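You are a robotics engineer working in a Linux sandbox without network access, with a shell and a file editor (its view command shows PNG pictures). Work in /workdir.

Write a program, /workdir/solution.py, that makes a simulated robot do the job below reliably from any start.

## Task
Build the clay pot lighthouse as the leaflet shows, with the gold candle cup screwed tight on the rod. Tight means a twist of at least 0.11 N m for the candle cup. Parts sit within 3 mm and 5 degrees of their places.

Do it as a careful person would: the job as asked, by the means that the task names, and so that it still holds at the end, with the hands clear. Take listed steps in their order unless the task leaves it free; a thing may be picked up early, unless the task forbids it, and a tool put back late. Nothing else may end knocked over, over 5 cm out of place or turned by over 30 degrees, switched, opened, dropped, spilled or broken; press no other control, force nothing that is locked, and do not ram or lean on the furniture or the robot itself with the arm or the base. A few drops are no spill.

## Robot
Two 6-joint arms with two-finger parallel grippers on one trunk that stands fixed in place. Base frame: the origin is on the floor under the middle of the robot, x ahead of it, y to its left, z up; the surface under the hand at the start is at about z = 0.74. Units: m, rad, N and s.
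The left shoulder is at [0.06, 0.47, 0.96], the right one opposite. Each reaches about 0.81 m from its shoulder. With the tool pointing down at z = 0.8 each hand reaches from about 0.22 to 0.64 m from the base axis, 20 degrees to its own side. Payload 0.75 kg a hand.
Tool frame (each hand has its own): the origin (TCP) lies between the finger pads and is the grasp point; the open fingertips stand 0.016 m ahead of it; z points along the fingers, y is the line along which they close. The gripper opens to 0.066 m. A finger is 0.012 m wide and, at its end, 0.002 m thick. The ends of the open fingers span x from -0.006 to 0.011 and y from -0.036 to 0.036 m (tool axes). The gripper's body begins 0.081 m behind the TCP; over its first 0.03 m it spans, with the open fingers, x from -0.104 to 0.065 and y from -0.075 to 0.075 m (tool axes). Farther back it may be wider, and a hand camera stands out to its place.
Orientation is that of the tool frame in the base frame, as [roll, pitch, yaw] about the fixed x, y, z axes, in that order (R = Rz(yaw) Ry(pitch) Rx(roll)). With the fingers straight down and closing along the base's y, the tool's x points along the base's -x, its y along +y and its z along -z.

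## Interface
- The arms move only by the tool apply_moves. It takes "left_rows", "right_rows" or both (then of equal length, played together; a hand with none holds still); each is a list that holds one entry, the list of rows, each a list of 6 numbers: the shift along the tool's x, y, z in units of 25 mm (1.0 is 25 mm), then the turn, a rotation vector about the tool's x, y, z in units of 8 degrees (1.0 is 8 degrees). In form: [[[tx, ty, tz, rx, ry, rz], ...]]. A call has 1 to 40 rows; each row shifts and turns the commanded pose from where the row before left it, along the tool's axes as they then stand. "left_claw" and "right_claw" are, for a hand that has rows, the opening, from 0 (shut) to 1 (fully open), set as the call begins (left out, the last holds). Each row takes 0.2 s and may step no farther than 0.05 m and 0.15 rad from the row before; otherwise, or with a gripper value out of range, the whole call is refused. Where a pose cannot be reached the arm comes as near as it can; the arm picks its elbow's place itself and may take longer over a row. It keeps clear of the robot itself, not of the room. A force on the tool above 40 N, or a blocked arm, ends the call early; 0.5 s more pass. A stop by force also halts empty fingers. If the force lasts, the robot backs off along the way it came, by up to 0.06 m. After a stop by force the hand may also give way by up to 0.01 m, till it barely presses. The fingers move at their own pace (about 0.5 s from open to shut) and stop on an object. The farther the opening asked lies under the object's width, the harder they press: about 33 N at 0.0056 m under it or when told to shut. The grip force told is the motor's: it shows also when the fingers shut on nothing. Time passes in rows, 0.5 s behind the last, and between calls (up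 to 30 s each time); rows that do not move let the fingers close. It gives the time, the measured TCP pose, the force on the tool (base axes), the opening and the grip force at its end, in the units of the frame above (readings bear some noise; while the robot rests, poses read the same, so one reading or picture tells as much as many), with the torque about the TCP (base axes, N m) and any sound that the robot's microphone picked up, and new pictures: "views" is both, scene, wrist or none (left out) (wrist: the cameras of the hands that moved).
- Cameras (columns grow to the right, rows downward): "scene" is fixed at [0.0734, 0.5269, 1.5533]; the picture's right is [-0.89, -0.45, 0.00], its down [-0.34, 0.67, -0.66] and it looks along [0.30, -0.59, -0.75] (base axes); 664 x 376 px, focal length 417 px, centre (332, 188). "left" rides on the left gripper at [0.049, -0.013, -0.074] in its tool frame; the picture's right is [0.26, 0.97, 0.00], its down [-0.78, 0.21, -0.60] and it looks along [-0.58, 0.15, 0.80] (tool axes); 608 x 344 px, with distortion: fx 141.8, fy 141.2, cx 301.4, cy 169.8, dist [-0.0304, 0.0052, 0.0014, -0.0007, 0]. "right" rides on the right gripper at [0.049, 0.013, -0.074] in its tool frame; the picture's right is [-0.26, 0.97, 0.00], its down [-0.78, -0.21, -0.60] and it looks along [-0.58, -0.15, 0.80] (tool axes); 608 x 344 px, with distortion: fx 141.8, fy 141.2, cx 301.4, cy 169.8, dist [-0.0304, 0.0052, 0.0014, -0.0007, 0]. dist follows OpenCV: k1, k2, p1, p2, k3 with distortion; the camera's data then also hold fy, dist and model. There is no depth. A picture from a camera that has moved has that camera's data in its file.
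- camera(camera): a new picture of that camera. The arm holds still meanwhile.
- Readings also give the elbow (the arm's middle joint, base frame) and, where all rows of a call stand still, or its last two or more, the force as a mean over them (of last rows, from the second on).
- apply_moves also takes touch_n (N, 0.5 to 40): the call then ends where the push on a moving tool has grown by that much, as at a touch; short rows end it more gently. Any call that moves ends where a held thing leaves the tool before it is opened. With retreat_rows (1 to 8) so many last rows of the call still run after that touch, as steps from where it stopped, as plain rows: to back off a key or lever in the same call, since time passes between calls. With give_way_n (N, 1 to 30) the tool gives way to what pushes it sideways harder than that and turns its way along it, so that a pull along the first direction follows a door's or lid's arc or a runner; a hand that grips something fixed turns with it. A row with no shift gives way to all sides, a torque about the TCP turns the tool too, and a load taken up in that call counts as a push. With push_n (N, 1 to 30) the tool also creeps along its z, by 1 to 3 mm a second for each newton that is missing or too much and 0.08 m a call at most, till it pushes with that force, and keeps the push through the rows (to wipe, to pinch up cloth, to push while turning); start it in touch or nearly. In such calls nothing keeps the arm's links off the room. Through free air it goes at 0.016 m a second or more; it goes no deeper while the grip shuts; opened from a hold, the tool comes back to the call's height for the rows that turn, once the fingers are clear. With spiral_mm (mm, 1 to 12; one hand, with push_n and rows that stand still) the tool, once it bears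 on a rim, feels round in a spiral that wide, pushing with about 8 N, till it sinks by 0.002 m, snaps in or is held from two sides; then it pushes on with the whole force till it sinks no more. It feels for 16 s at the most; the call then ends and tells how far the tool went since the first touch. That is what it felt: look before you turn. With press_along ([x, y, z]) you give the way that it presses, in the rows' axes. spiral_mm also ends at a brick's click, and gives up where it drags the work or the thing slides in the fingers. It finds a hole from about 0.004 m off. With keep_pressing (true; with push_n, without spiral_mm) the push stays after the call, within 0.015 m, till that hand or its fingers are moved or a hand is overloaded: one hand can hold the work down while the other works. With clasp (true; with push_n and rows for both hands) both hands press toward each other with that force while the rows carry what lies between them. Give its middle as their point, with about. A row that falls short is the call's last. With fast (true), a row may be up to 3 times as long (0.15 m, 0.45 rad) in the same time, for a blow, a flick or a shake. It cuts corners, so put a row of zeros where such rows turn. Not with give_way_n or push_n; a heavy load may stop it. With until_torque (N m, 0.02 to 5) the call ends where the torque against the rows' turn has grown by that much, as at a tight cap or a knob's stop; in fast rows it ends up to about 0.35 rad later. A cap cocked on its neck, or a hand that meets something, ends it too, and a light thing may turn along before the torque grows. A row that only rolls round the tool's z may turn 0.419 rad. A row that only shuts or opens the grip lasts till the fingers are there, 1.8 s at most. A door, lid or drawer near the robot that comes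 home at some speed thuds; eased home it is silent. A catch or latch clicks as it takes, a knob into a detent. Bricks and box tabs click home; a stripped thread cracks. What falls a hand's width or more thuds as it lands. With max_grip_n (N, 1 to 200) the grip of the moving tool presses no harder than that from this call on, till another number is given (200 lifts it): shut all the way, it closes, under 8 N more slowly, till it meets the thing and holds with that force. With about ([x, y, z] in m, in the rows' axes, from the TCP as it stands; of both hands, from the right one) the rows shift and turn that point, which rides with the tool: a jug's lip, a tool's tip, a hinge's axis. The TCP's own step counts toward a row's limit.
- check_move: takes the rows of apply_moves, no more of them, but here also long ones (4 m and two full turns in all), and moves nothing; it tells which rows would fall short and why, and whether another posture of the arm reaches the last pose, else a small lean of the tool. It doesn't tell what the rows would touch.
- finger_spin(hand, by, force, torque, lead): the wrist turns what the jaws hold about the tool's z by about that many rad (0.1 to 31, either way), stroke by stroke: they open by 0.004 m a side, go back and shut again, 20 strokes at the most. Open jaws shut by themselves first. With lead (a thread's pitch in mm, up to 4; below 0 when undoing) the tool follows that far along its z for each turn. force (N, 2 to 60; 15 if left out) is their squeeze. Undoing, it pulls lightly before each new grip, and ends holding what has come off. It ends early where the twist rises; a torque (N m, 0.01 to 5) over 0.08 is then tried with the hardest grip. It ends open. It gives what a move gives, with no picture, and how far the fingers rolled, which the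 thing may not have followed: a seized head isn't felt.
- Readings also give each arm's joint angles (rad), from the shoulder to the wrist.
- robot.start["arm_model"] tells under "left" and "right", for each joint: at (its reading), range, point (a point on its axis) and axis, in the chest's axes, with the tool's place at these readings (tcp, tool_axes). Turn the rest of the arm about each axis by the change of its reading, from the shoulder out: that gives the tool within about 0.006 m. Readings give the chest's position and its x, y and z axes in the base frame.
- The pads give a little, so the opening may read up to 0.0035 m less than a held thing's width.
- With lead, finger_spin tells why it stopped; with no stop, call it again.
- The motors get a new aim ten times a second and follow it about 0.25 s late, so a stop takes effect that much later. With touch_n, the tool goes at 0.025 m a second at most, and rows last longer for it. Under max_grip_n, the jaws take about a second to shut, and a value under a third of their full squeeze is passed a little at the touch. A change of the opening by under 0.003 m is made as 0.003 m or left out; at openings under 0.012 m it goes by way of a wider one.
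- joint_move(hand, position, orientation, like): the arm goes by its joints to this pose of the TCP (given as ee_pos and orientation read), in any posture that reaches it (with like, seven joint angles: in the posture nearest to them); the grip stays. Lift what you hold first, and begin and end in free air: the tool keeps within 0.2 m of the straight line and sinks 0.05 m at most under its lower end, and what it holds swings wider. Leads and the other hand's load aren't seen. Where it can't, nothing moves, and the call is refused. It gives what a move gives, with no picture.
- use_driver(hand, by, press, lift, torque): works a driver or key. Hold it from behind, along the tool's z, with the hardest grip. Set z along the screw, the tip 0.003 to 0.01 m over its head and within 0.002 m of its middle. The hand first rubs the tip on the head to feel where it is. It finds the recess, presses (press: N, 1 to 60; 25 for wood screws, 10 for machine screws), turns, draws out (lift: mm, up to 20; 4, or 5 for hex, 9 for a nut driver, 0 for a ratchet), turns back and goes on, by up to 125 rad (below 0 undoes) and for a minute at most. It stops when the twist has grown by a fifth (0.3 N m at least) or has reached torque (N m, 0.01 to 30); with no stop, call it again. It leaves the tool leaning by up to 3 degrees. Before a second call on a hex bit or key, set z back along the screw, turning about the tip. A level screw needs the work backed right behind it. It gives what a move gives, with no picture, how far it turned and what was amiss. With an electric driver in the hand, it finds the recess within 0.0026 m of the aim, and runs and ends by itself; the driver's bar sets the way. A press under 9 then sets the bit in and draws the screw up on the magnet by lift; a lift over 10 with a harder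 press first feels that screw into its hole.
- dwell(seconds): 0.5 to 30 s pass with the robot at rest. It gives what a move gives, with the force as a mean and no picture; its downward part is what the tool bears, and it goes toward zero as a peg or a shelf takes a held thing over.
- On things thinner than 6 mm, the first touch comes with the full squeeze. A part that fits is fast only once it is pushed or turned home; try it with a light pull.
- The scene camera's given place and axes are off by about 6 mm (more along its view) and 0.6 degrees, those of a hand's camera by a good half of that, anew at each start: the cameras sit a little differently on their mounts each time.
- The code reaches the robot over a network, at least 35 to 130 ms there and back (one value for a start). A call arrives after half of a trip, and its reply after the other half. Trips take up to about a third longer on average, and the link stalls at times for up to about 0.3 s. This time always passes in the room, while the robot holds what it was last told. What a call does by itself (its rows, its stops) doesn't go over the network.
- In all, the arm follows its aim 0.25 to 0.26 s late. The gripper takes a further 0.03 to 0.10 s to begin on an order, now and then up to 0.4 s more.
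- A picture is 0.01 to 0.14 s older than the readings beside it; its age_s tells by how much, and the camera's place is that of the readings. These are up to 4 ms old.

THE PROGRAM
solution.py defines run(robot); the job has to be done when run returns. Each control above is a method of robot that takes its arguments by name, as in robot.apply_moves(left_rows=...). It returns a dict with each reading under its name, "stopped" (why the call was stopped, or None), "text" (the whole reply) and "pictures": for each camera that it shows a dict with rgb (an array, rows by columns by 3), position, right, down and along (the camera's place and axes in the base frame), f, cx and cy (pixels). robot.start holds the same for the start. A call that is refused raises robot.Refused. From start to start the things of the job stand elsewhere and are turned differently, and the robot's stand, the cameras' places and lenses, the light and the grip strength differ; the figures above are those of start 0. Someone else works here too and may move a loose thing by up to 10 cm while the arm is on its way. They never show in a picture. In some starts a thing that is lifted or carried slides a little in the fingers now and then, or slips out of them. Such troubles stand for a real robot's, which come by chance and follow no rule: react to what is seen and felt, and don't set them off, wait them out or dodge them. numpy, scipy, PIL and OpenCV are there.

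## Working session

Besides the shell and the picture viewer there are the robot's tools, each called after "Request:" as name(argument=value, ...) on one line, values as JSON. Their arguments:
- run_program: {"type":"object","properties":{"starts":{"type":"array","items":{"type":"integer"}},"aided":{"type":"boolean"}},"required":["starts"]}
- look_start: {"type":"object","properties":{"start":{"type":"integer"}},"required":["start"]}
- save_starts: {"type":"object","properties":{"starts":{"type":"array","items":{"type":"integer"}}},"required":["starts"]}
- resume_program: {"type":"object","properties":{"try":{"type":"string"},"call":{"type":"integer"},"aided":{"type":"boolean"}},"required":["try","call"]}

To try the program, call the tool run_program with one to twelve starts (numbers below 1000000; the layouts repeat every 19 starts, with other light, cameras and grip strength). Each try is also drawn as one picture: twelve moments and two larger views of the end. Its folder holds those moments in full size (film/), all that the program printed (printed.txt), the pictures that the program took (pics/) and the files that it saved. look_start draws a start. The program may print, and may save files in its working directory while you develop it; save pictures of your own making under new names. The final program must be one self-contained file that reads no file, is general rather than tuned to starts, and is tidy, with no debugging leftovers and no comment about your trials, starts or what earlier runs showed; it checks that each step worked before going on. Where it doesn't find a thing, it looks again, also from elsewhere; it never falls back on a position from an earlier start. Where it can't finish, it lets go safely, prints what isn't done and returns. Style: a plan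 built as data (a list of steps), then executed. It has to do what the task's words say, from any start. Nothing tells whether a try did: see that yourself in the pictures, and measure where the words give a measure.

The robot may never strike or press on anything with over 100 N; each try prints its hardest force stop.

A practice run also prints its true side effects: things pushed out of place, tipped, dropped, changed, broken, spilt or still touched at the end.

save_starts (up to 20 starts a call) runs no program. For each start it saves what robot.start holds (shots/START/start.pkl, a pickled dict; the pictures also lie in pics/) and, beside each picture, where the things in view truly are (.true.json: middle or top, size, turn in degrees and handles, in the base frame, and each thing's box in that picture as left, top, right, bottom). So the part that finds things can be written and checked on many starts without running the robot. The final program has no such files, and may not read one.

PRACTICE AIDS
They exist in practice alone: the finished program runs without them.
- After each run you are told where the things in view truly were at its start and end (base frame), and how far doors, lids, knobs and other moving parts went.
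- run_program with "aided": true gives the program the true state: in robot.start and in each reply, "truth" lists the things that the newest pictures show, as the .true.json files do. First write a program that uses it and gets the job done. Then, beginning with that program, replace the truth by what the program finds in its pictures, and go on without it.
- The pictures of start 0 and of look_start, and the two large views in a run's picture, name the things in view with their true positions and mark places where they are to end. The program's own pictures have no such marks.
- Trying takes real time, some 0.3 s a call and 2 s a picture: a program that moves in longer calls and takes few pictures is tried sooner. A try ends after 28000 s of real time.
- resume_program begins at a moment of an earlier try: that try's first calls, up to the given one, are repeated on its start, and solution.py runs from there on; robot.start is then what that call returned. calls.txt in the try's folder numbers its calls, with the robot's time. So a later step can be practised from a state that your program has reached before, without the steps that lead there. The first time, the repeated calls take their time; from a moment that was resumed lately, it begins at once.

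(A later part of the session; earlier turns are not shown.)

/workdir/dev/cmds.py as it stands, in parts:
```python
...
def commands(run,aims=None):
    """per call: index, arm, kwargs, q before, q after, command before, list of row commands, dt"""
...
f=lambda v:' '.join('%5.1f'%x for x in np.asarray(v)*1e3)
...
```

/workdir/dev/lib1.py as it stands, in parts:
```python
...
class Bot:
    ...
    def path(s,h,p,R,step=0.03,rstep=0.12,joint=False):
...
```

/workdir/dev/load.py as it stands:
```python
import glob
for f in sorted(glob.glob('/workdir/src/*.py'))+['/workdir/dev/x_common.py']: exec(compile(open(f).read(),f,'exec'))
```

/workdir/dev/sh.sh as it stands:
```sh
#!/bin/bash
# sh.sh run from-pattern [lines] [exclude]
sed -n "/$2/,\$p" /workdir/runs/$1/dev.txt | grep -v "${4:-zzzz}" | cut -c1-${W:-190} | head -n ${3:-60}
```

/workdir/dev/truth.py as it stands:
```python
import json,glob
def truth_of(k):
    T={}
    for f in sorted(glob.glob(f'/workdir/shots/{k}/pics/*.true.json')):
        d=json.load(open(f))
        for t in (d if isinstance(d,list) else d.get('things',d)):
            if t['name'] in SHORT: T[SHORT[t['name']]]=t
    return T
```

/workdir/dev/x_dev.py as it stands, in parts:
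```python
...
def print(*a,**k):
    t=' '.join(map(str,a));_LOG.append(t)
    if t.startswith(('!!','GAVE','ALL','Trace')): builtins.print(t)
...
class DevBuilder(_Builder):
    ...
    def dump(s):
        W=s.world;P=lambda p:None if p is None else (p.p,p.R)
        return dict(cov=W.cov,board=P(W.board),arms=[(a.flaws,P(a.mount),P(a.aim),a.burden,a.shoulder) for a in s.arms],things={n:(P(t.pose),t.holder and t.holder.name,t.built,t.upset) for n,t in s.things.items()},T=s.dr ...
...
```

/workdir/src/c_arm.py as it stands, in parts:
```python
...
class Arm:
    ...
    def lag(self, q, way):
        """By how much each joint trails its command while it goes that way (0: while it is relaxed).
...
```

```bash
cd /workdir; cat dev/cmds.py; OMP_NUM_THREADS=1 python3 dev/cmds.py 021_start4 24 66 l | cut -c1-250
```

```text
exec(open('/workdir/dev/load.py').read())
def commands(run,aims=None):
    """per call: index, arm, kwargs, q before, q after, command before, list of row commands, dt"""
    L=pickle.load(open(f'/workdir/runs/{run}/log.pkl','rb'))
    st=dict(L[0][2])
    import os
    if 'arm_model' not in st and os.path.exists(f'/workdir/runs/{run}/first.pkl'): aims=pickle.load(open(f'/workdir/runs/{run}/first.pkl','rb'))['arms']
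    if aims:
        pic=dict(position=[0,0,0],right=[1,0,0],down=[0,1,0],along=[0,0,1]);st['pictures']={'left':pic,'right':pic};st['arm_model']={'left':{'point':[0,[0.06,0.47,0]]},'right':{'point':[0,[0.06,-0.47,0]]}}
    arms=[Arm(n,st) for n in('left','right')]
    if aims:
        for a,x in zip(arms,aims): a.aim=Pose(*x[2])
    out=[];t=st['clock']
    for i,(k,kw,r) in enumerate(L[1:],1):
        for a in arms:
            q0=a.q;c0=a.command();cs=[]
            if k=='joint_move' and kw['hand']==a.name: a.aim=Pose(np.array(kw['position']),Rotation.from_euler('xyz',kw['orientation']).as_matrix())
            for row in kw.get(a.name+'_rows',[[]])[0]:
                a.aim=a.aim@Pose(np.array(row[:3])*.025,rot(np.array(row[3:])*8*DEG));cs.append(a.command())
            a.take(r)
            if r.get('stopped') and cs: a.aim=read_pose(r,a.name)
            if cs: out.append(dict(i=i,arm=a,kw=kw,q0=q0,q1=a.q,c0=c0,cs=np.array(cs),c1=a.command(),dt=r['clock']-t,w=a.width,r=r))
        t=r['clock']
    return out
f=lambda v:' '.join('%5.1f'%x for x in np.asarray(v)*1e3)
if __name__=='__main__':
    import sys
    for d in commands(sys.argv[1]):
        if int(sys.argv[2])<=d['i']<=int(sys.argv[3]) and (len(sys.argv)<5 or d['arm'].name[0]==sys.argv[4]):
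            a=d['arm'];print('%3d %s n%2d'%(d['i'],a.name[0],len(d['cs'])),'dc',f((d['c1']-d['c0'])[:5]),'| dq',f((d['q1']-d['q0'])[:5]),'| lead-droop',f((d['c1']-d['q1']-a.lag(d['q1'],np.zeros(6)))[:5]),'| dp',f(a.forward(d['q1']).p-a.forward(d['q0']).p))
 24 l n 5 dc   0.0   0.0   0.0   0.0   0.0 | dq   0.7  -0.9   0.3  -5.8   2.6 | lead-droop   0.0   1.3  -0.0  -0.8   0.2 | dp   0.5   0.5   0.6
 25 l n10 dc  -5.3 -170.7 -71.5  60.7 202.9 | dq  -4.8 -153.0 -63.4  56.2 200.0 | lead-droop  -0.5 -16.1  -8.1   3.6   3.4 | dp   2.2   0.3  71.6
 26 l n 1 dc   0.0   0.0   0.0   0.0   0.0 | dq  -0.1  -0.6  -1.2   0.3   1.6 | lead-droop  -0.4 -15.5  -7.0   3.3   1.8 | dp   0.1  -0.1   0.5
 27 l n38 dc  62.7 495.5 -1159.7 349.5   5.1 | dq  60.3 462.2 -1156.0 359.2   7.6 | lead-droop   2.0  36.3 -10.6  -6.3  12.5 | dp  59.6 -296.7 133.5
 30 l n 1 dc   0.0   0.0   0.0   0.0   0.0 | dq   0.0   0.0   0.0   0.0   0.0 | lead-droop   1.9  34.9  -8.5  -5.8  13.7 | dp   0.0   0.0   0.0
 31 l n15 dc -12.0  13.2 195.5  15.1 -194.7 | dq  -7.7   9.7 187.8   5.9 -191.8 | lead-droop  -2.3  38.4  -0.8   3.4  10.7 | dp   3.5   1.2 -62.1
 32 l n 1 dc   0.0   0.0   0.0   0.0   0.0 | dq  -0.6   2.8   1.9   1.3  -1.6 | lead-droop  -1.7  35.6  -2.7   2.1  12.3 | dp   0.1   0.2  -2.4
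 33 l n 5 dc   6.4   2.6  35.5   4.3 -41.3 | dq   3.5   0.9  36.2  -1.0 -41.0 | lead-droop   1.1  37.3  -3.4   7.4  12.0 | dp  -2.2  -0.5 -10.8
 34 l n 1 dc  -1.2 -37.2   3.2  -7.4 -11.9 | dq  -0.3   1.2  -3.0  -0.9   2.5 | lead-droop   0.3  -1.0   2.8   1.0  -2.4 | dp   0.4   0.0   0.2
 35 l n 1 dc   0.0   0.0   0.0   0.0   0.0 | dq   0.1  -0.2  -0.2   0.3  -3.4 | lead-droop   0.2  -0.8   3.0   0.7   1.0 | dp   0.2  -0.6   0.6
 36 l n 1 dc  -0.3  31.1  -2.9  -6.5   5.5 | dq   0.6  -0.0   3.5  -5.3  -1.0 | lead-droop  -0.6  30.3  -3.4  -0.5   7.5 | dp   0.1   0.7  -1.3
 37 l n 1 dc   0.7  11.2   3.6   5.7 -14.1 | dq   0.5   7.1   1.2  -1.1 -13.5 | lead-droop  -0.4  34.6  -1.0   6.3   7.0 | dp   0.7  -1.7  -3.6
 38 l n 1 dc   0.3   3.8   0.9  -1.7   8.4 | dq  -0.1   3.0   1.3   0.6   1.8 | lead-droop   0.1  35.4  -1.4   4.0  13.5 | dp  -0.3   0.6  -2.7
 39 l n 1 dc  -0.1 -35.1   1.1   0.5  -1.3 | dq  -0.6   0.1   0.9   1.1   4.1 | lead-droop   0.6   0.0  -1.2   3.5   7.9 | dp  -0.2   0.9  -0.9
 40 l n 1 dc   0.0   0.0   0.0   0.0   0.0 | dq  -0.2  -0.0  -1.0   0.1   1.0 | lead-droop   0.7   0.1  -0.2   3.3   6.9 | dp   0.1   0.0   0.3
 41 l n 3 dc  -0.1  27.7   0.4   0.0  -0.2 | dq   0.8  -0.7   4.4  -1.0  -5.8 | lead-droop  -0.1  28.5  -4.2   4.4  12.5 | dp  -0.3  -0.2  -0.7
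 42 l n 3 dc   0.1   6.4  -0.3  -0.0   0.1 | dq  -0.2   0.6  -1.5   1.2   4.0 | lead-droop   0.2  34.2  -2.9   3.2   8.6 | dp  -0.2   0.3  -0.2
 43 l n 1 dc  -0.2 -34.1   2.7  -3.1  -8.5 | dq  -0.5   0.2  -0.9  -3.2  -2.7 | lead-droop   0.4  -0.0   0.6   3.3   2.9 | dp   1.0  -0.2   0.5
 44 l n 1 dc   0.0   0.0   0.0   0.0   0.0 | dq   0.2   0.1  -0.6  -1.9  -1.6 | lead-droop   0.2  -0.1   1.2   5.2   4.5 | dp   0.3  -0.3   0.4
 45 l n 1 dc  -0.3   0.1  -1.2   1.7   5.2 | dq  -0.6  -0.1   0.1   3.1   0.2 | lead-droop   0.5   0.1  -0.0   3.7   9.5 | dp  -0.1   0.0   0.0
 46 l n 1 dc  -0.5  -0.4   0.4   2.1  -0.1 | dq   0.6  -1.3   2.1   5.5  -2.1 | lead-droop  -0.6   1.0  -1.7   0.3  11.5 | dp  -1.1  -0.5   0.2
 47 l n 1 dc   0.7  -1.0   1.6 -10.4  -2.2 | dq  -0.4  -0.1   0.3  -9.5   0.6 | lead-droop   0.5   0.1  -0.4  -0.6   8.7 | dp   1.4   0.9  -0.1
 48 l n 1 dc  -0.5  -0.4   0.9   9.6  -0.6 | dq  -0.1   0.4  -2.0   5.8   2.4 | lead-droop   0.1  -0.7   2.5   3.2   5.7 | dp  -0.7  -0.4   0.3
 49 l n 1 dc   0.0   0.0   0.0   0.0   0.0 | dq  -0.0  -0.8   1.1   0.1  -1.3 | lead-droop   0.1   0.1   1.4   3.1   7.1 | dp   0.0  -0.0   0.2
 50 l n 1 dc  -0.0  -0.3  -1.0  -8.6   1.6 | dq   0.2  -0.3  -0.4 -12.1   1.5 | lead-droop  -0.1   0.0   0.8   6.7   7.2 | dp   1.4   0.9   0.2
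 51 l n 1 dc   0.1   0.0  -1.0   7.3   0.9 | dq   0.1  -0.7   1.8   8.4  -2.1 | lead-droop  -0.2   0.7  -2.0   5.5  10.2 | dp  -1.2  -0.6  -0.1
 52 l n 1 dc   0.0   0.0   0.0   0.0   0.0 | dq  -0.2  -0.4   0.2   2.1   0.3 | lead-droop   0.0   1.1  -2.2   3.4   9.9 | dp  -0.2  -0.0   0.1
 53 l n 3 dc  -0.0  27.0  -0.0  -0.0   0.0 | dq   0.3  -0.7   2.9  -0.4  -1.2 | lead-droop  -0.3  28.7  -5.2   3.8  11.1 | dp  -0.3   0.3  -0.6
 54 l n 3 dc   0.1   6.1  -0.1  -0.0   0.2 | dq   0.1   1.3  -3.1  -0.2   3.8 | lead-droop  -0.3  33.5  -2.2   4.0   7.5 | dp  -0.0  -0.0  -0.0
 55 l n 1 dc   0.3 -33.4   1.8  -4.0  -7.3 | dq  -0.4  -0.9   1.5  -0.5  -4.8 | lead-droop   0.4   1.1  -1.9   0.4   5.1 | dp   0.5  -0.3   0.5
 56 l n 1 dc   0.0   0.0   0.0   0.0   0.0 | dq  -0.0  -0.7   0.9  -0.5  -1.4 | lead-droop   0.4   1.8  -2.8   0.9   6.5 | dp   0.1  -0.0   0.2
 57 l n 1 dc  -0.4  -1.8   2.9  -9.5   5.4 | dq   0.4   1.7  -3.5  -9.4   6.1 | lead-droop  -0.3  -1.7   3.6   0.8   5.8 | dp   0.9   0.8  -0.3
 58 l n 1 dc   0.4   1.8  -3.8   6.5   4.4 | dq  -0.3  -1.6   3.0   7.6  -2.7 | lead-droop   0.4   1.7  -3.2  -0.3  12.8 | dp  -0.9  -0.3   0.1
 59 l n 1 dc  -0.3  -1.6   2.9  -6.8  -3.4 | dq   0.1  -0.9   0.6 -11.3   1.2 | lead-droop  -0.0   1.0  -0.9   4.3   8.3 | dp   1.3   1.0   0.3
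 60 l n 1 dc  -0.0  -0.8   0.5   7.7  -0.5 | dq  -0.3   0.2   0.2   8.9  -1.5 | lead-droop   0.3   0.0  -0.6   3.1   9.3 | dp  -0.9  -0.7  -0.1
 61 l n 1 dc  -0.3   0.0   0.4   1.2  -0.4 | dq   0.6  -0.3  -0.2  -0.6   0.6 | lead-droop  -0.6   0.3   0.1   4.8   8.3 | dp  -0.3  -0.1   0.2
 62 l n 1 dc   0.0   0.0   0.0   0.0   0.0 | dq  -0.1  -0.5   0.5   0.1  -0.0 | lead-droop  -0.5   0.7  -0.4   4.8   8.3 | dp   0.0   0.1   0.1
 63 l n 3 dc  -0.1  27.1   0.1   0.1   0.0 | dq   0.0   0.1   0.2  -0.0  -0.3 | lead-droop  -0.6  27.8  -0.5   4.8   8.6 | dp   0.0  -0.0  -0.1
 64 l n 3 dc   0.0   6.4  -0.3  -0.0   0.1 | dq  -0.3   1.0  -1.8   1.8  -0.3 | lead-droop  -0.3  33.2   1.0   3.0   9.0 | dp   0.1  -0.4   0.1
 65 l n 1 dc   0.3 -33.2  -1.1  -3.0  -8.9 | dq  -0.2  -0.6   1.2  -3.7  -2.9 | lead-droop   0.2   0.6  -1.4   3.7   3.1 | dp   0.7   0.1   0.2
 66 l n 1 dc   0.0   0.0   0.0   0.0   0.0 | dq   0.3   0.4  -1.7  -0.2   1.3 | lead-droop  -0.1   0.3   0.2   3.9   1.8 | dp  -0.1  -0.2   0.3
```

View /workdir/runs/021_start4/film.png

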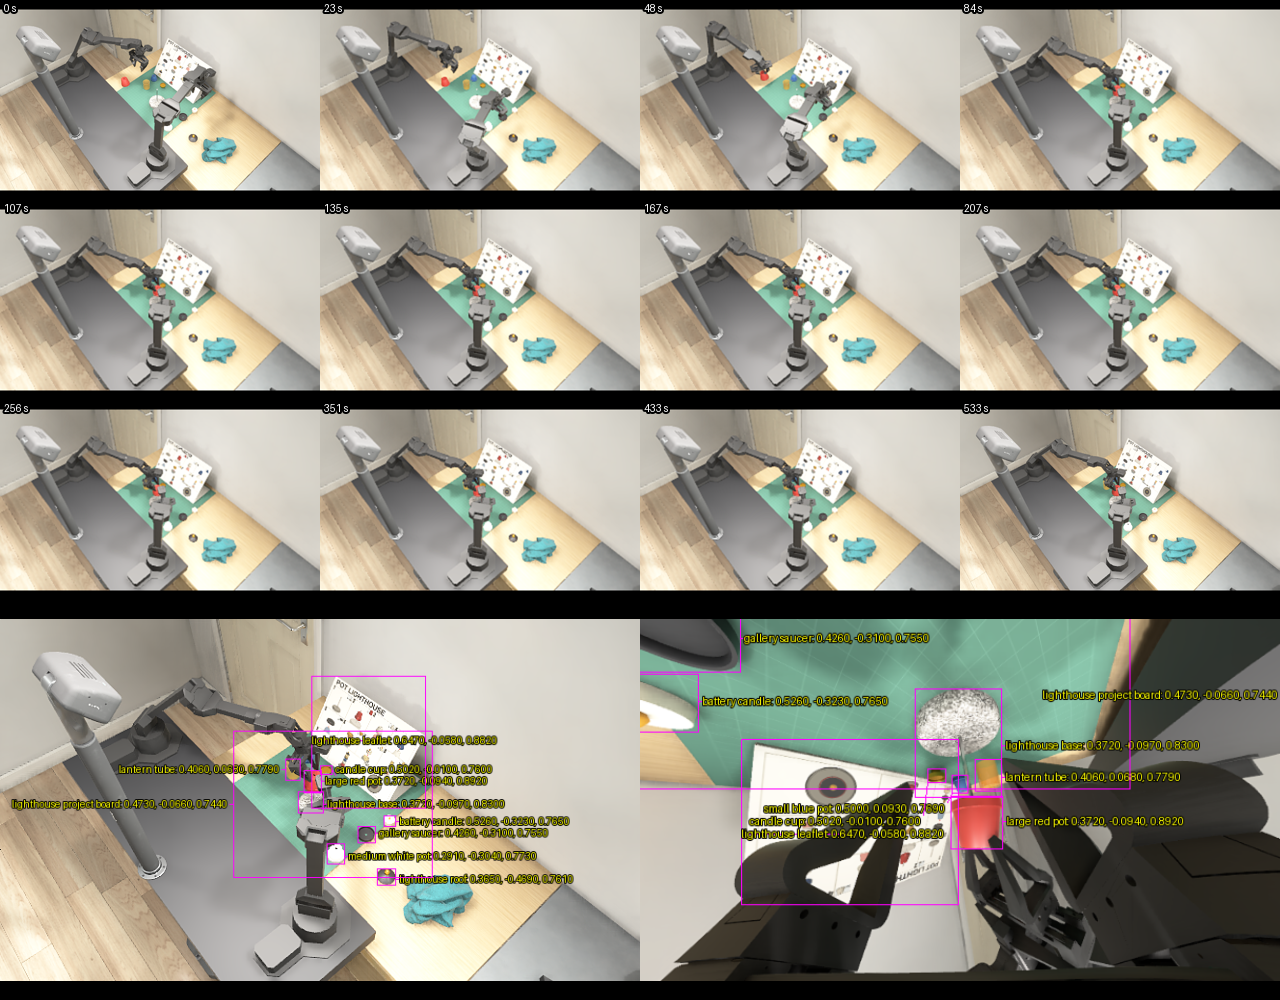

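```bash
cd /workdir; cat dev/load.py; cat > dev/lagstat.py <<'EOF'
exec(open('/workdir/dev/cmds.py').read().split("if __name__")[0])
import glob,os
allrows=[]
for run in sorted(os.path.basename(p) for p in glob.glob('/workdir/runs/0[12]*')):
    if run[:3] not in('014','015','016','021'): continue
    try: C=commands(run)
    except Exception as e: print(run,'ERR',e);continue
    for name in('left','right'):
        rows=[]
        for d in C:
            a=d['arm']
            if a.name!=name or d['r'].get('stopped') or len(d['cs'])<4: continue
            way=np.sign(d['cs'][-1]-d['cs'][-3]);dq=d['q1']-d['q0']
            ok=(abs(d['cs'][-1]-d['cs'][-4])>.006)&(abs(dq)>.02)&(np.sign(dq)==way)
            q=d['q1'];res=d['c1']-q-a.lag(q,way)
            upper, fore, hand = np.sin([q[1] + 0.2, q[1] + q[2], q[1] + q[2] + q[4]]);reach=(upper+fore)/2+hand/6
            rows.append((ok,way,res,reach,d['w'],d['i']))
        s=''
        for j in(1,2,4):
            for w in(1,-1):
                v=[r[2][j]*1e3 for r in rows if r[0][j] and r[1][j]==w]
                s+=' j%d%s %5.1f±%3.1f(%2d)'%(j+1,'+-'[w<0],np.median(v) if v else np.nan,np.std(v) if v else 0,len(v))
        print(run.ljust(12),name[0],s)
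        allrows.append((run,name,rows))
pickle.dump(allrows,open('/workdir/tmp/lagrows.pkl','wb'))
EOF
OMP_NUM_THREADS=1 python3 dev/lagstat.py 2>&1 | cut -c1-200
```

```text
import glob
for f in sorted(glob.glob('/workdir/src/*.py'))+['/workdir/dev/x_common.py']: exec(compile(open(f).read(),f,'exec'))
014_start0 ERR 'left_ee_pos'
014_start1 ERR 'left_ee_pos'
014_start10 ERR 'left_ee_pos'
014_start11 ERR 'left_ee_pos'
014_start2 ERR 'left_ee_pos'
014_start3 ERR 'left_ee_pos'
014_start4 ERR 'left_ee_pos'
014_start5 ERR 'left_ee_pos'
014_start6 ERR 'left_ee_pos'
014_start7 ERR 'left_ee_pos'
014_start8 ERR 'left_ee_pos'
014_start9 ERR 'left_ee_pos'
015_start12 ERR 'left_ee_pos'
015_start13 ERR 'left_ee_pos'
015_start14 ERR 'left_ee_pos'
015_start15 ERR 'left_ee_pos'
015_start16 ERR 'left_ee_pos'
015_start17 ERR 'left_ee_pos'
015_start18 ERR 'left_ee_pos'
016_start0   l  j2+  -2.9±3.4(19) j2-  -2.9±4.4(12) j3+  -2.6±7.5(17) j3-   1.3±8.3(10) j5+  -0.1±6.9(13) j5-   2.9±7.7(23)
016_start0   r  j2+  -9.5±7.1(25) j2-  -9.6±7.2(21) j3+  -9.7±5.8(28) j3-   1.7±11.8(16) j5+   1.4±6.5(21) j5-   1.4±5.5(30)
016_start2   l  j2+   0.9±3.2(16) j2-   1.2±3.0(11) j3+  -0.3±5.9(13) j3-   5.7±3.3(13) j5+   0.6±4.5(13) j5-   0.7±5.0(17)
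016_start2   r  j2+   3.8±3.2(20) j2-   1.2±6.7(14) j3+  -5.1±4.4(24) j3-   2.6±6.4(15) j5+  -0.0±6.2(17) j5-   2.2±5.3(29)
016_start7   l  j2+   7.4±6.0(22) j2-   4.9±6.2(12) j3+  -7.0±4.4(22) j3-  -3.8±8.5( 9) j5+   1.9±6.4(13) j5-   2.8±6.4(24)
016_start7   r  j2+   1.9±3.3(11) j2-   1.4±3.7(10) j3+  -2.2±7.7(16) j3-   5.5±4.3( 9) j5+  -1.7±5.7(11) j5-   2.7±6.7(16)
021_start2   l  j2+   2.2±3.5(11) j2-   2.7±2.5( 9) j3+  -1.6±3.7(13) j3-   5.3±7.5( 9) j5+   0.7±5.6( 7) j5-   3.4±3.9(14)
021_start2   r  j2+   1.7±3.8(17) j2-   0.2±7.5(14) j3+   1.1±10.0(25) j3-   6.9±7.0(13) j5+  -5.4±4.3(15) j5-  -3.0±6.9(30)
021_start3   l  j2+   3.9±3.3(21) j2-   3.5±2.5(13) j3+  -3.4±3.9(17) j3-   6.4±5.1(14) j5+   1.2±5.1(14) j5-   3.7±4.0(21)
021_start3   r  j2+   1.1±4.2(17) j2-   3.5±3.2(14) j3+  -8.0±4.6(16) j3-   5.5±7.6(15) j5+   5.3±6.4(14) j5-   7.2±4.7(18)
021_start4   l  j2+   5.7±4.0( 5) j2-   7.1±3.9( 5) j3+  -5.6±4.3(10) j3-   2.7±5.6( 6) j5+   0.3±2.5( 5) j5-   8.2±6.7(11)
021_start4   r  j2+  -4.3±2.8( 4) j2-   0.1±0.7( 2) j3+  -4.1±2.8( 5) j3-  -0.4±3.0( 3) j5+   6.9±0.3( 2) j5-   7.8±5.3( 4)
021_start7   l  j2+   8.1±5.7(26) j2-   4.8±5.9(20) j3+  -4.4±3.5(29) j3-  -0.4±7.9(17) j5+   2.6±6.5(18) j5-   2.8±6.2(31)
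021_start7   r  j2+   2.3±2.4(19) j2-   0.8±3.3(17) j3+  -3.1±5.3(20) j3-   5.7±2.2(14) j5+  -1.1±4.2(18) j5-   4.8±6.6(23)
```

```bash
cd /workdir; cat > tmp/t1.py <<'EOF'
import pickle,numpy as np
A=pickle.load(open('/workdir/tmp/lagrows.pkl','rb'))
for j in (1,2,4):
  for mode in('const','reach'):
    for g in(0,.2,.35,.5,.7,1):
        E=[];Ef=[]
        for run,name,rows in A:
            b=0
            for ok,way,res,reach,w,i in rows:
                if not ok[j] or w<.01: continue
                s=1 if mode=='const' else reach
                e=res[j]-b*s;E.append(e)
                if reach>.85: Ef.append(e)
                b+=g*np.clip(e,-.008,.008)/s
        print(j+1,mode,g,'rms %.1f  far %.1f  q95 %.1f'%(np.sqrt(np.mean(np.square(E)))*1e3,np.sqrt(np.mean(np.square(Ef)))*1e3,np.quantile(np.abs(Ef),.95)*1e3),len(E),len(Ef))
    if j!=1: break
for run,name,rows in A:
    if run in('021_start4','021_start7','016_start0'):
        print(run,name,' '.join('%d:%.2f%s%.0f'%(i,reach,'+-'[int(way[1]<0)],res[1]*1e3)+('L' if w<.062 else '') for ok,way,res,reach,w,i in rows if ok[1]))
EOF
python3 tmp/t1.py
```

```text
2 const 0 rms 6.3  far 7.6  q95 14.3 393 99
2 const 0.2 rms 4.8  far 5.2  q95 9.6 393 99
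2 const 0.35 rms 4.7  far 5.2  q95 10.0 393 99
2 const 0.5 rms 4.7  far 5.2  q95 10.7 393 99
2 const 0.7 rms 4.8  far 5.4  q95 10.9 393 99
2 const 1 rms 5.0  far 5.8  q95 11.7 393 99
2 reach 0 rms 6.3  far 7.6  q95 14.3 393 99
2 reach 0.2 rms 4.8  far 5.4  q95 10.0 393 99
2 reach 0.35 rms 5.0  far 5.5  q95 11.1 393 99
2 reach 0.5 rms 5.1  far 5.6  q95 11.3 393 99
2 reach 0.7 rms 5.3  far 5.8  q95 11.5 393 99
2 reach 1 rms 5.7  far 6.3  q95 12.6 393 99
3 const 0 rms 8.0  far 10.2  q95 23.1 401 139
3 const 0.2 rms 7.8  far 10.3  q95 22.1 401 139
3 const 0.35 rms 8.0  far 10.5  q95 22.1 401 139
3 const 0.5 rms 8.3  far 10.7  q95 22.4 401 139
3 const 0.7 rms 8.6  far 11.0  q95 22.1 401 139
3 const 1 rms 9.2  far 11.6  q95 21.9 401 139
5 const 0 rms 6.6  far 7.4  q95 14.5 452 150
5 const 0.2 rms 6.3  far 7.4  q95 15.8 452 150
5 const 0.35 rms 6.4  far 7.5  q95 15.7 452 150
5 const 0.5 rms 6.5  far 7.7  q95 14.9 452 150
5 const 0.7 rms 6.7  far 7.9  q95 15.9 452 150
5 const 1 rms 7.1  far 8.5  q95 16.6 452 150
016_start0 left 1:0.51--2 4:0.63+-4 8:0.83+-1 11:0.73-3 13:0.47-3 49:0.71+-0 51:0.70+-2 57:0.70+-4 63:0.71--7L 68:0.98+4L 146:0.97+-2L 153:0.93--2 155:0.48--6 172:0.78+2 197:0.89+-6 199:0.90+-3 207:0.89+-7 213:0.90--11L 218:0.99+-7L 260:0.96--8 262:0.48--4 284:0.78+-3 311:0.71+-7 313:0.71+-10 320:0.71+-7 330:0.71--10L 332:1.02+-3L 334:1.02+-1L 343:0.97--1 345:0.48--2 422:0.71+-1
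016_start0 right 2:0.73+-2 5:0.83+-1 7:0.58-3 10:0.44-5 14:0.96+5 24:0.96+2 38:0.71--27L 40:0.73+-14L 46:0.71--9 48:0.46--11 66:0.49+-24 158:0.53+-16 163:0.53+-20 169:0.53--12L 174:0.72+-11L 176:0.73+-14L 189:0.72+-10L 194:0.69--9 196:0.46--15 216:0.47+-22 263:0.85+-9 268:0.84+-0 281:0.85--14L 290:0.74+-11L 308:0.73--7 310:0.46--12 346:0.97+-7 348:0.97+-15 352:0.97+-12 362:0.97--5L 364:0.93--10L 366:0.93+-9L 368:0.93+-7L 374:0.93--14 376:0.93--2 378:0.93+-6 385:0.93+-4 391:0.94--18L 395:0.93+-13L 401:0.93--5 403:0.92--7 405:0.92+-7 412:0.93+-6 419:0.93--18L 424:0.78--12L 440:0.78--3
021_start4 left 1:0.50-11 4:0.62+6 8:0.82+10 11:0.72-11 16:0.59+6 19:0.59+3 25:0.60-2L 27:0.98+14L 201:0.98-7L 387:0.98-2L
021_start4 right 2:0.73+-5 5:0.83+1 7:0.59-1 10:0.44--1 13:0.49+-4 28:0.50+-6
021_start7 left 1:0.51-3 4:0.62+4 8:0.82+16 11:0.73-7 13:0.50-1 16:0.63+1 20:0.79+9 23:0.68-8 25:0.53-6 28:0.64+6 32:0.86+12 35:0.77-7 38:0.87+7 47:0.87+10 52:0.87--5L 54:0.84--13L 56:0.83+1L 61:0.81-7 65:0.64+-3 75:0.64+3 94:0.65-0L 96:0.82+9L 100:0.81+8L 117:0.81+7L 118:0.81+8L 119:0.81+9L 124:0.78-7 126:0.47-3 139:0.58+5 188:0.46+-6 198:0.46+-7 217:0.47--6L 219:0.83+11L 223:0.83+11L 240:0.81-9 242:0.46-3 254:0.58+3 287:0.92+13 289:0.92+11 293:0.92+13 299:0.92-2L 301:0.83-6L 325:0.80-8 328:0.87+10 571:0.89--6 574:0.89-7
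021_start7 right 2:0.73+-2 5:0.83+4 7:0.58-5 10:0.44-4 14:0.68+0 17:0.79+1 19:0.59-1 22:0.44-2 26:0.77+1 29:0.86+3 31:0.57-5 34:0.44--1 97:0.74+2 127:0.59-1 129:0.59+-2 132:0.58+-5 136:0.59--8L 138:0.98+6L 183:0.94-2 185:0.46--1 220:0.75+2 243:0.75+3 245:0.75+4 248:0.75+4 251:0.76--1L 253:0.98+2L 280:0.98--1L 284:0.94-1 286:0.46-2 302:0.78+3 327:0.46--5 329:0.66+1 573:0.46-5 575:0.66+3 579:0.46--2 581:0.66+1
```

```bash
cd /workdir; dev/sh.sh 021_start2 "== 5" 90 "zzz"
```

```text
== 5 put on the saucer @163 t=267.0
  pick saucer right lean 0 turn 0 score 1.86 @163
   look 166 approach r:sau+0.88/2 r:red+0.98/0 r:can+0.67/2 r:bas+0.91/8 r:whi+0.95/7
    trim 1x [1.3 0.1 -2.4] -> [0.9 0.1 -2.1]
   look 169 pick r:sau+0.77/3 r:red+0.93/8 r:can+0.65/25
    trim 1x [-1.3 -0.5 -4.0] -> [-0.5 -0.3 -0.5]
   look 172 pick r:sau+0.66/7
   look 175 check_hold r:sau+0.94/2 r:red+0.97/0 r:can+0.78/1 r:bas+0.90/2 r:whi+1.00/1
      saucer vs base est [52.4 -124.6 -2.2] true [53.0 -125.0 -4.0] tilt 0.3/1 inhand [4.0 0.0 20.1] [0.3 -0.4 -57.3] w 0.0586
   look 178 watch l:blu+0.93/1 l:whi+0.98/1 l:bas+0.88/2 l:sau+0.98/10 l:red+1.00/0 l:roo+0.77/1 l:tub+0.91/18
      saucer vs base est [1.2 2.0 118.5] true [1.0 1.0 117.0] tilt 1.5/1 inhand [3.8 -0.1 20.4] [0.5 0.6 -57.3] w 0.0586
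   look 179 check_hold r:sau+1.00/1 r:blu+1.00/0 r:whi+0.97/3 r:bas+0.96/0 r:red+0.92/0 r:tub+1.00/1 l:blu+0.93/0 l:whi+1.00/1 l:bas+0.84/1 l:sau+0.96/3 l:red+1.00/0 l:roo+0.75/0 l:tub+0.97/
      saucer vs base est [1.4 1.9 118.4] true [2.0 1.0 117.0] tilt 1.6/1 inhand [3.8 -0.0 20.3] [0.9 0.7 -57.3] w 0.0586
   look 181 check_hold r:sau+0.99/0 r:blu+1.00/1 r:whi+0.93/1 r:bas+0.96/0 r:red+0.90/0 l:blu+0.96/0 l:whi+0.96/0 l:bas+0.89/2 l:sau+0.98/2 l:red+0.98/0
      saucer vs base est [0.4 0.5 109.7] true [0.0 0.0 109.0] tilt 0.2/0 inhand [3.9 -0.0 20.1] [0.6 0.8 -57.3] w 0.0586
   look 184 check_hold r:sau+0.86/0 r:blu+1.00/1 r:whi+0.92/1 r:bas+0.95/2 r:red+0.89/0 l:blu+0.95/0 l:whi+0.95/0 l:sau+1.00/0 l:bas+0.88/1 l:red+1.00/0
      saucer vs base est [-1.1 -1.3 95.0] true [-1.0 -2.0 94.0] tilt 0.7/1 inhand [3.9 0.0 20.0] [0.5 0.7 -57.3] w 0.0586
    trim 8x [1.7 2.0 0.0] -> [0.3 0.0 -3.9]
   look 193 check_hold r:sau+0.95/1 r:blu+0.97/0 r:whi+0.95/0 r:bas+0.98/0 r:red+0.90/0 l:blu+0.96/0 l:whi+0.96/0 l:sau+1.00/0 l:bas+0.87/1 l:red+1.00/0
      saucer vs base est [0.3 0.7 98.8] true [1.0 0.0 98.0] tilt 1.4/2 inhand [3.9 0.0 20.0] [0.6 0.5 -57.3] w 0.0586
    trim 8x [0.1 -0.2 -6.3] -> [0.7 0.4 -4.0]
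   look 202 check_hold r:sau+0.87/1 r:blu+1.00/0 r:whi+1.00/0 r:bas+0.96/1 r:red+0.89/0 l:blu+0.96/0 l:whi+0.95/0 l:sau+0.96/0 l:bas+0.91/0 l:red+1.00/0
      saucer vs base est [-0.4 0.5 96.5] true [0.0 0.0 96.0] tilt 5.5/6 inhand [4.0 0.0 19.9] [0.6 0.6 -57.3] w 0.0586
    trim 8x [1.2 0.4 -4.0] -> [-1.0 1.0 -3.2]
   dip True moved [-2.6 -2.0 -29.2] left -15.0 @211
   look 212 check_hold r:sau-0.38/0+0.93/8 r:blu-0.45/0 r:whi+0.69/0 r:bas+0.90/10 r:red+0.83/0 l:blu+0.98/0 l:sau+0.97/28 l:whi+1.00/0 l:bas+0.89/1 l:red+0.98/0
      saucer vs base est [1.6 -0.9 73.3] true [1.0 -1.0 73.0] tilt 0.4/0 inhand [0.7 -0.6 14.5] [13.2 -0.1 -55.8] w 0.0586
!! put on the saucer: a pose is out of reach @212
   look 216 watch l:blu+0.96/0 l:whi+0.96/0 l:bas+0.85/2 l:sau+1.00/2 l:red+1.00/0 l:tub+1.00/4
      saucer vs base est [0.0 -0.4 116.2] true [0.0 -2.0 116.0] tilt 0.8/1 inhand [0.7 -0.6 14.4] [13.1 0.2 -55.8] w 0.0586
   look 217 check_hold r:sau-0.95/125+0.95/1 r:bas+0.99/2 r:red+1.00/0 r:tub+1.00/8 l:blu+1.00/0 l:whi+0.98/0 l:bas+0.85/2 l:red+1.00/0 l:sau+1.00/12 l:tub+1.00/1
      saucer vs base est [-0.4 -1.1 117.3] true [0.0 -2.0 116.0] tilt 1.3/1 inhand [3.2 -0.1 13.0] [13.2 1.0 -55.8] w 0.0586
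   look 219 check_hold r:sau+0.95/1 r:bas+0.98/1 r:red+0.80/0 l:blu+0.97/0 l:whi+1.00/0 l:bas+0.82/1 l:sau+1.00/2 l:red+1.00/0
      saucer vs base est [0.0 -1.5 106.4] true [1.0 -2.0 105.0] tilt 0.5/1 inhand [3.3 -0.0 12.9] [13.3 0.8 -55.7] w 0.0586
   look 222 check_hold r:sau+0.97/1 r:bas+0.93/0 r:red+0.81/1 l:blu+0.99/0 l:whi+0.98/0 l:bas+0.86/1 l:sau+1.00/1 l:red+1.00/0
      saucer vs base est [-0.5 -0.5 100.2] true [0.0 -2.0 99.0] tilt 0.5/1 inhand [3.3 -0.0 12.8] [13.3 0.8 -55.7] w 0.0586
    trim 8x [0.8 1.0 -7.7] -> [0.2 1.1 7.3]
   look 231 check_hold r:sau+0.96/1 r:bas+0.90/6 l:blu+0.97/0 l:whi+0.96/0 l:bas+0.88/0 l:red+1.00/0
      saucer vs base est [1.0 0.7 85.3] true [2.0 0.0 84.0] tilt 3.6/4 inhand [3.4 0.0 12.8] [13.4 0.6 -55.7] w 0.0586
   # 232 apply_moves {'right hand out of reach, approached as far as the arm can': 'row 1 (row 1: the arm is stretched; short by 0.035 m and 0.052 rad)'}
!! put on the saucer: right hand out of reach, approached as far as the arm can @232
   look 237 watch l:blu+0.98/0 l:whi+0.94/0 l:bas+0.92/0 l:sau+1.00/2 l:red+1.00/2 l:tub+0.99/4
      saucer vs base est [-1.5 -1.9 103.9] true [-2.0 -3.0 104.0] tilt 1.3/2 inhand [3.3 0.0 12.8] [13.5 0.5 -55.7] w 0.0586
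   look 238 check_hold r:sau+0.96/1 r:bas+0.95/0 r:tub+1.00/2 l:blu+1.00/0 l:whi+0.94/2 l:bas+0.91/0 l:sau+1.00/0 l:red+1.00/1 l:tub+1.00/3
      saucer vs base est [-1.4 -2.2 104.0] true [-2.0 -3.0 104.0] tilt 1.4/2 inhand [3.3 0.0 12.7] [13.6 0.4 -55.7] w 0.0586
   look 241 check_hold r:sau+0.94/2 r:bas+0.89/1 l:blu+1.00/0 l:sau+1.00/0 l:whi+0.96/2 l:bas+0.87/0 l:red+1.00/1
      saucer vs base est [-2.2 -2.7 87.0] true [-3.0 -3.0 87.0] tilt 0.9/1 inhand [3.3 0.0 12.6] [13.9 0.4 -55.6] w 0.0586
    trim 2x [2.8 3.3 5.5] -> [0.3 0.3 2.2]
   look 244 check_hold r:sau+0.95/2 r:whi- r:bas+0.91/0 r:red+1.00/1 l:blu+1.00/0 l:whi+0.96/2 l:sau+1.00/0 l:bas+0.89/1 l:red+1.00/1
      saucer vs base est [0.5 -0.5 90.7] true [0.0 -1.0 90.0] tilt 0.7/1 inhand [3.3 -0.0 12.5] [14.2 0.5 -55.5] w 0.0586
    trim 4x [-0.2 0.8 0.0] -> [0.3 -0.3 1.3]
   look 249 check_hold r:sau+0.99/0 r:whi+0.71/2 r:bas+0.94/3 r:red+1.00/2 l:blu+0.97/0 l:whi+0.96/1 l:bas+0.84/1 l:red+1.00/1
      saucer vs base est [0.0 0.4 89.5] true [-1.0 0.0 89.0] tilt 0.9/1 inhand [3.3 0.0 12.4] [14.3 0.5 -55.5] w 0.0586
   dip True moved [-0.5 -1.1 -10.3] left -2.2 @251
   look 252 check_hold r:sau+0.95/0 r:bas+0.92/2 r:red+0.93/0 l:blu+0.98/0 l:sau+0.82/0 l:whi+0.96/0 l:bas+0.89/1 l:red+1.00/1
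      saucer vs base est [-0.4 -0.5 79.1] true [-1.0 -1.0 78.0] tilt 0.3/1 inhand [3.3 0.0 12.4] [14.4 0.5 -55.5] w 0.0586
   dip True moved [0.0 0.0 0.0] left -1.5 @253
   release saucer foot 146.8 true [0.897, 0.909] @253
   look 257 check_seat l:blu+0.92/1 l:sau-0.58/0 l:whi+0.96/7 l:bas+0.83/7 l:red+1.00/2 r:sau+0.68/23 r:whi+1.00/3 r:bas+0.93/6 r:red+0.67/0
saucer: 6.4 mm off the axis, +5.9 mm high, 15.7 degrees
!! put on the saucer: the saucer does not sit at its place @257
GAVE UP
```

```bash
cd /workdir; dev/sh.sh 021_start3 "== 5" 60 "vs base"
```

```text
== 5 put on the saucer @169 t=248.2
  pick saucer right lean 25 turn 50 score 1.68 @169
   look 172 approach r:tub+0.87/0 r:sau+0.76/3
    trim 8x [1.9 -3.8 -0.5] -> [-0.1 -2.2 -0.8]
   look 182 pick r:sau+0.73/2 r:tub+0.94/1
    trim 8x [2.4 -3.7 0.9] -> [0.8 -2.6 -0.1]
   look 192 pick r:sau+0.76/2
    trim 8x [1.4 -2.1 0.0] -> [0.3 -2.3 -0.7]
   look 203 check_hold r:sau+0.96/2 r:tub+0.85/1 r:roo-0.58/0
  set_down saucer [ 0.314 -0.026  0.749] @203
   look 205 check_hold r:sau+0.99/0 r:roo+0.89/1 r:tub+0.94/1 r:red+1.00/0 r:whi+1.00/2 r:blu+0.85/5
   look 207 check_hold r:sau+0.66/1 r:roo+0.82/1 r:tub+0.76/1 r:red+1.00/0 r:bas+0.84/14 r:whi+0.94/5 r:blu+1.00/6
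   dip False moved [-2.4 -4.1 -13.8] left 0.8 @214
   release saucer foot 0.3 true [0.749, 0.762] @214
   look 218 set_down r:roo+0.83/0 r:sau+0.98/1 r:tub+0.87/1 r:red+1.00/1 r:bas+0.94/2 r:whi+0.98/1 r:blu+0.97/2
  pick saucer left lean 15 turn 0 score 1.98 @218
   look 221 approach l:roo+0.83/0 l:sau-0.89/40-0.89/35-0.89/39 l:can+0.81/4 l:red+0.91/8
!! put on the saucer: the saucer is not where it was @221
  pick saucer left lean 15 turn 0 score 1.97 @235
   look 238 approach l:roo+0.93/1 l:sau-0.94/32-0.94/31-0.94/37 l:can+0.81/0 l:red+0.90/5
!! put on the saucer: the saucer is not where it was @238
  pick saucer left lean 15 turn 0 score 1.97 @252
   look 255 approach l:roo+0.84/2 l:can+0.89/0 l:sau-0.94/38-0.94/30-0.94/34 l:red+0.91/4
!! put on the saucer: the saucer is not where it was @255
GAVE UP
```

```bash
cd /workdir; OMP_NUM_THREADS=1 python3 dev/cmds.py 021_start2 176 234 r | cut -c1-250; cat dev/sv.py
```

```text
176 r n18 dc 252.6 113.5 -547.1  -7.2 473.5 | dq 253.0  81.4 -565.1  -9.6 482.7 | lead-droop   0.1  15.3  14.1   1.5 -13.5 | dp -51.6 124.6 122.1
179 r n 1 dc   0.0   0.0   0.0   0.0   0.0 | dq   0.0   0.0   0.0   0.0   0.0 | lead-droop  -0.3  15.8  14.0   1.5 -10.7 | dp   0.0   0.0   0.0
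180 r n 4 dc -13.0 -37.2  37.7  28.0 -22.1 | dq  -9.6  -0.3  30.2  23.8 -20.8 | lead-droop  -3.7 -21.1  21.4   5.7 -12.2 | dp  -0.7  -1.3  -8.7
181 r n 1 dc   0.0   0.0   0.0   0.0   0.0 | dq  -0.7  -0.0   0.1   2.0  -0.0 | lead-droop  -3.0 -21.1  21.3   3.7 -12.2 | dp   0.0   0.0  -0.0
182 r n 5 dc  -0.1  -5.2  50.0   0.1 -50.4 | dq  -0.3  -3.2  55.3  -0.1 -48.0 | lead-droop  -2.8 -23.1  16.0   3.8 -14.7 | dp  -0.8  -1.1 -14.8
183 r n 1 dc   2.8  23.0 -15.9  -3.9  14.6 | dq   0.3   0.8  -1.3   0.0   5.5 | lead-droop  -0.3  -0.9   1.4  -0.0  -5.7 | dp  -0.7  -0.5  -0.0
184 r n 1 dc   0.0   0.0   0.0   0.0   0.0 | dq  -0.1   0.3  -1.6  -0.0   1.3 | lead-droop  -0.2  -1.2   3.0  -0.0  -6.9 | dp   0.1  -0.0   0.3
185 r n 1 dc   0.2   1.4  -3.4   4.4  -9.7 | dq  -0.1  -1.1  -8.0  -0.0  -0.9 | lead-droop   0.1   1.3   7.5   4.4 -15.5 | dp   1.3   1.3   2.9
186 r n 1 dc  -0.2  20.7  -7.3   0.3   6.9 | dq   0.5   1.4  -2.5   3.0  -0.9 | lead-droop  -0.6  20.6   2.8   1.7  -7.6 | dp  -0.2   1.1  -0.0
187 r n 1 dc   0.7   5.6  -3.3  -9.4   2.6 | dq  -0.3  -0.6   3.9  -8.0  -3.3 | lead-droop   0.4  26.8  -4.4   0.3  -1.6 | dp   1.2  -1.3  -0.9
188 r n 1 dc  -0.5 -27.0   4.8   8.7   6.6 | dq   0.1   1.5 -11.0   5.0  16.5 | lead-droop  -0.1  -1.7  11.4   4.0 -11.7 | dp  -1.5  -0.1   2.6
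189 r n 1 dc   0.1  27.0 -11.5  -8.0  -0.0 | dq  -0.2   6.3  -7.3  -5.0  -4.0 | lead-droop   0.2  19.2   7.1   1.0  -7.6 | dp   2.3   0.8  -1.3
190 r n 1 dc  -0.1   6.2  -6.9   8.6  16.2 | dq   0.8   9.8 -13.4   3.0  22.7 | lead-droop  -0.7  15.6  13.6   6.7 -14.5 | dp  -2.1  -0.8  -1.1
191 r n 1 dc   0.7 -15.4 -13.8  -1.9   3.5 | dq   0.3   0.9 -17.2   0.0   7.4 | lead-droop  -0.2  -0.6  17.0   4.7 -18.2 | dp   1.2   1.5   4.6
192 r n 1 dc   0.3  30.1 -17.1  -0.6  24.8 | dq   0.3  11.6 -11.1  -0.0  13.4 | lead-droop  -0.3  17.9  11.0   4.1  -7.1 | dp  -0.6  -0.4  -2.9
193 r n 1 dc   0.0   0.0   0.0   0.0   0.0 | dq   0.1   0.4  -0.8   0.0   0.3 | lead-droop  -0.4  17.5  11.7   4.1  -7.5 | dp   0.0   0.1  -0.0
194 r n 1 dc   0.4  11.6 -11.4  -9.0   0.5 | dq   0.3  19.3 -22.5  -7.1  12.2 | lead-droop  -0.3   9.9  22.9   2.2 -19.4 | dp   2.0   0.3  -3.8
195 r n 1 dc   0.3  11.8 -22.8   7.3  30.0 | dq   1.4  10.0 -24.2   5.1  31.1 | lead-droop  -1.5  11.7  24.2   4.3 -20.8 | dp  -2.5  -0.1   2.0
196 r n 1 dc   1.5  13.3 -24.0 -11.5  11.3 | dq  -0.8  11.0 -18.4  -6.0   7.4 | lead-droop   0.8  14.3  18.5  -1.2 -17.0 | dp   2.4   0.2  -0.6
197 r n 1 dc  -0.9  10.3 -18.8  10.0  25.8 | dq   0.5  10.3 -18.3   5.1  24.0 | lead-droop  -0.5  14.3  18.0   3.7 -15.5 | dp  -2.0  -0.3   0.1
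198 r n 1 dc   0.6  10.2 -18.4  -9.2   5.7 | dq   0.5  11.4 -19.9  -7.0   8.6 | lead-droop  -0.4  13.3  19.5   1.5 -18.4 | dp   2.0   0.5  -0.4
199 r n 1 dc   0.3  10.6 -19.5   6.8  26.3 | dq  -0.0  10.8 -21.5   7.0  26.8 | lead-droop  -0.1  13.1  21.6   1.3 -19.1 | dp  -2.1  -0.3   0.8
200 r n 1 dc   0.2  11.8 -21.4  -8.0   7.8 | dq   0.7  10.9 -17.9  -9.0   7.0 | lead-droop  -0.6  14.2  18.0   2.4 -18.3 | dp   2.1   0.2  -0.8
201 r n 1 dc   0.7   9.6 -17.7   6.4  24.3 | dq   0.3   3.2  -6.4   4.9  11.1 | lead-droop  -0.2  20.5   6.7   3.9  -5.3 | dp  -1.6  -0.1   0.3
202 r n 1 dc   0.0   0.0   0.0   0.0   0.0 | dq   0.3   7.4 -14.1   1.1  12.7 | lead-droop  -0.5  13.1  20.8   2.8 -18.1 | dp  -0.4   0.1   0.2
203 r n 1 dc   0.5  11.2 -21.2  -9.5   6.9 | dq   0.5  13.9 -25.7  -5.9  11.7 | lead-droop  -0.5  10.6  25.3  -0.8 -22.9 | dp   1.9   0.7  -0.2
204 r n 1 dc   0.5  13.4 -24.8   6.9  29.6 | dq   0.3  11.9 -20.9   2.1  23.9 | lead-droop  -0.3  12.0  21.3   4.1 -17.5 | dp  -1.4  -0.7  -0.1
205 r n 1 dc   0.3  11.5 -21.1  -8.9   6.3 | dq  -0.4  23.0 -43.4  -6.9  21.4 | lead-droop   0.4   0.8  43.6   2.1 -32.7 | dp   2.8   0.7  -0.1
206 r n 1 dc  -0.4  23.1 -43.2   9.1  42.3 | dq   0.5  14.4 -27.9   4.9  28.6 | lead-droop  -0.5   9.5  28.3   6.2 -19.3 | dp  -1.9  -0.3   0.6
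207 r n 1 dc   0.5  15.2 -28.3  -1.3  10.6 | dq  -0.5  30.9 -58.1   2.2  29.1 | lead-droop   0.5  -6.1  58.2   2.7 -37.8 | dp   1.6   1.9  -0.4
208 r n 1 dc  -0.5  31.0 -58.4   1.4  50.4 | dq   0.3  22.0 -43.0  -2.0  37.0 | lead-droop  -0.3   2.9  42.8   6.1 -24.7 | dp  -0.8  -1.3   0.6
209 r n 1 dc   0.3  22.6 -42.9  -0.7  18.7 | dq   0.7  22.1 -41.8   0.3  20.7 | lead-droop  -0.6   3.5  41.7   5.1 -26.6 | dp   0.6   1.2  -0.4
210 r n 1 dc   0.6  21.4 -41.3  -9.7  36.4 | dq  -0.2  55.3 -103.6  -7.2  67.3 | lead-droop   0.2 -30.3 104.0   2.7 -57.9 | dp   0.4  -1.8  -1.0
211 r n 3 dc  -0.1  58.2   1.5  -0.0  -0.7 | dq   0.8  27.8  52.5   1.6 -29.3 | lead-droop  -0.7   0.4  53.0   1.0 -30.3 | dp  -2.0  -1.0 -29.3
212 r n 1 dc   0.0   0.0   0.0   0.0   0.0 | dq   0.0   0.0   0.0   0.0   0.0 | lead-droop  -0.7   0.4  53.0   1.0 -30.3 | dp   0.0   0.0   0.0
214 r n13 dc  73.3 -183.4 135.6 -180.2 -65.6 | dq  71.5 -149.4 151.8 -185.4 -71.7 | lead-droop   1.3 -34.3  36.4   5.8 -22.7 | dp  -4.7   0.3  41.2
217 r n 1 dc   0.0   0.0   0.0   0.0   0.0 | dq  -0.5  -3.9   6.1   1.6  -3.6 | lead-droop   1.2 -28.4  27.7   4.0 -18.6 | dp  -0.1  -0.1   0.3
218 r n 4 dc -10.9  67.4 -16.3  21.4   4.4 | dq  -8.1  18.4  -1.6  20.8  -2.5 | lead-droop  -1.7  20.7  13.0   4.7 -12.0 | dp   0.6  -0.0 -10.1
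219 r n 1 dc   0.0   0.0   0.0   0.0   0.0 | dq  -0.7   1.4  -2.2   2.0   1.5 | lead-droop  -0.9  19.2  15.2   2.6 -13.5 | dp  -0.0   0.0  -0.2
220 r n 4 dc   7.7 -55.3  64.2  -9.3 -50.5 | dq   4.8  -0.5  38.0  -6.3 -32.6 | lead-droop   1.9 -35.4  41.3  -0.3 -31.5 | dp  -0.4   1.2 -10.6
221 r n 1 dc  -2.0  35.7 -41.7   0.3  31.7 | dq   0.0  -2.5  -9.3  -1.9  10.1 | lead-droop  -0.1   2.7   8.9   1.9  -9.9 | dp  -0.1  -0.5   4.2
222 r n 1 dc   0.0   0.0   0.0   0.0   0.0 | dq   0.3  -0.0  -0.6  -0.9  -0.2 | lead-droop  -0.4   2.7   9.6   2.8  -9.7 | dp   0.1   0.1   0.2
223 r n 1 dc   0.4  27.7  -9.1   1.9  -4.4 | dq  -0.2  18.6 -24.0   1.3   7.0 | lead-droop   0.1  12.0  24.5   3.4 -21.2 | dp   1.0   1.6  -3.5
224 r n 1 dc  -0.1  12.2 -23.2  -8.5  26.1 | dq   0.3  22.0 -34.0  -6.9  29.0 | lead-droop  -0.3   2.3  35.3   1.8 -24.4 | dp  -0.1  -1.4  -1.7
225 r n 1 dc   0.2  18.7 -35.4   5.8  14.1 | dq   0.5  22.2 -48.7   2.9  23.2 | lead-droop  -0.6  -1.1  48.6   4.7 -33.4 | dp   0.4   2.2   1.3
226 r n 1 dc   0.6  25.7 -48.8 -11.4  41.8 | dq   0.6  29.7 -59.1  -6.9  44.5 | lead-droop  -0.7  -5.1  58.9   0.2 -36.4 | dp  -0.6  -1.3   1.0
227 r n 1 dc   0.7  29.9 -57.1  -4.3  25.8 | dq  -0.9  70.9 -136.0 -14.0  65.7 | lead-droop   0.9 -46.0 137.7   9.8 -76.4 | dp   2.7   0.2  -1.3
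228 r n 1 dc  -0.9  70.1 -138.8   4.2  86.0 | dq   0.3   9.5 -15.2   4.6  25.8 | lead-droop  -0.3  14.5  14.2   9.4 -16.6 | dp  -3.3  -1.9  -0.3
229 r n 1 dc   0.2   7.1 -14.2  -1.4  -2.6 | dq  -0.3 -25.0  46.7   9.1 -32.4 | lead-droop   0.2  46.7 -46.7  -1.1  13.4 | dp   0.4   1.9   0.3
230 r n 1 dc  -0.2   7.2  44.9  -5.0 -23.2 | dq   0.5  43.6 -46.7  -8.5  19.3 | lead-droop  -0.4  10.4  44.9   2.4 -29.3 | dp   0.8  -0.4 -10.9
231 r n 1 dc   0.0   0.0   0.0   0.0   0.0 | dq   0.3 -14.4  29.7   0.9 -15.3 | lead-droop  -0.7  24.8  15.2   1.4 -14.0 | dp  -0.0   0.1  -0.2
232 r n 1 dc   0.6 -57.1 -11.2   4.5  20.7 | dq  -0.6  15.4 -29.7   0.9  14.8 | lead-droop   0.5 -47.7  33.7   5.0  -8.2 | dp  -0.0   0.1  -0.4
exec(open('/workdir/dev/load.py').read());exec(open('/workdir/dev/truth.py').read())
def load_log(k,pat='01[45]'): return pickle.load(open(sorted(glob.glob(f'/workdir/runs/{pat}_start{k}/log.pkl'))[-1],'rb'))
def log_truth(L):
    T={}
    for _,_,r in L[::-1]:
        for t in r.get('truth',[]) or []:
            if t['name'] in SHORT: T[SHORT[t['name']]]=t
    return T
def fresh(L):
    arms=[Arm(n,L[0][2]) for n in('left','right')]
    for a in arms: calibrate_mount(a,[L[0][2]['pictures'][a.name]])
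    return arms,World(arms)
def frames(L,arms):
    for i,(_,_,r) in enumerate(L):
        if 'left_ee_pos' not in r: continue
        for a in arms: a.take(r)
        for a in arms:
            if a.name in r.get('pictures',{}): yield i,a,r['pictures'][a.name]
```

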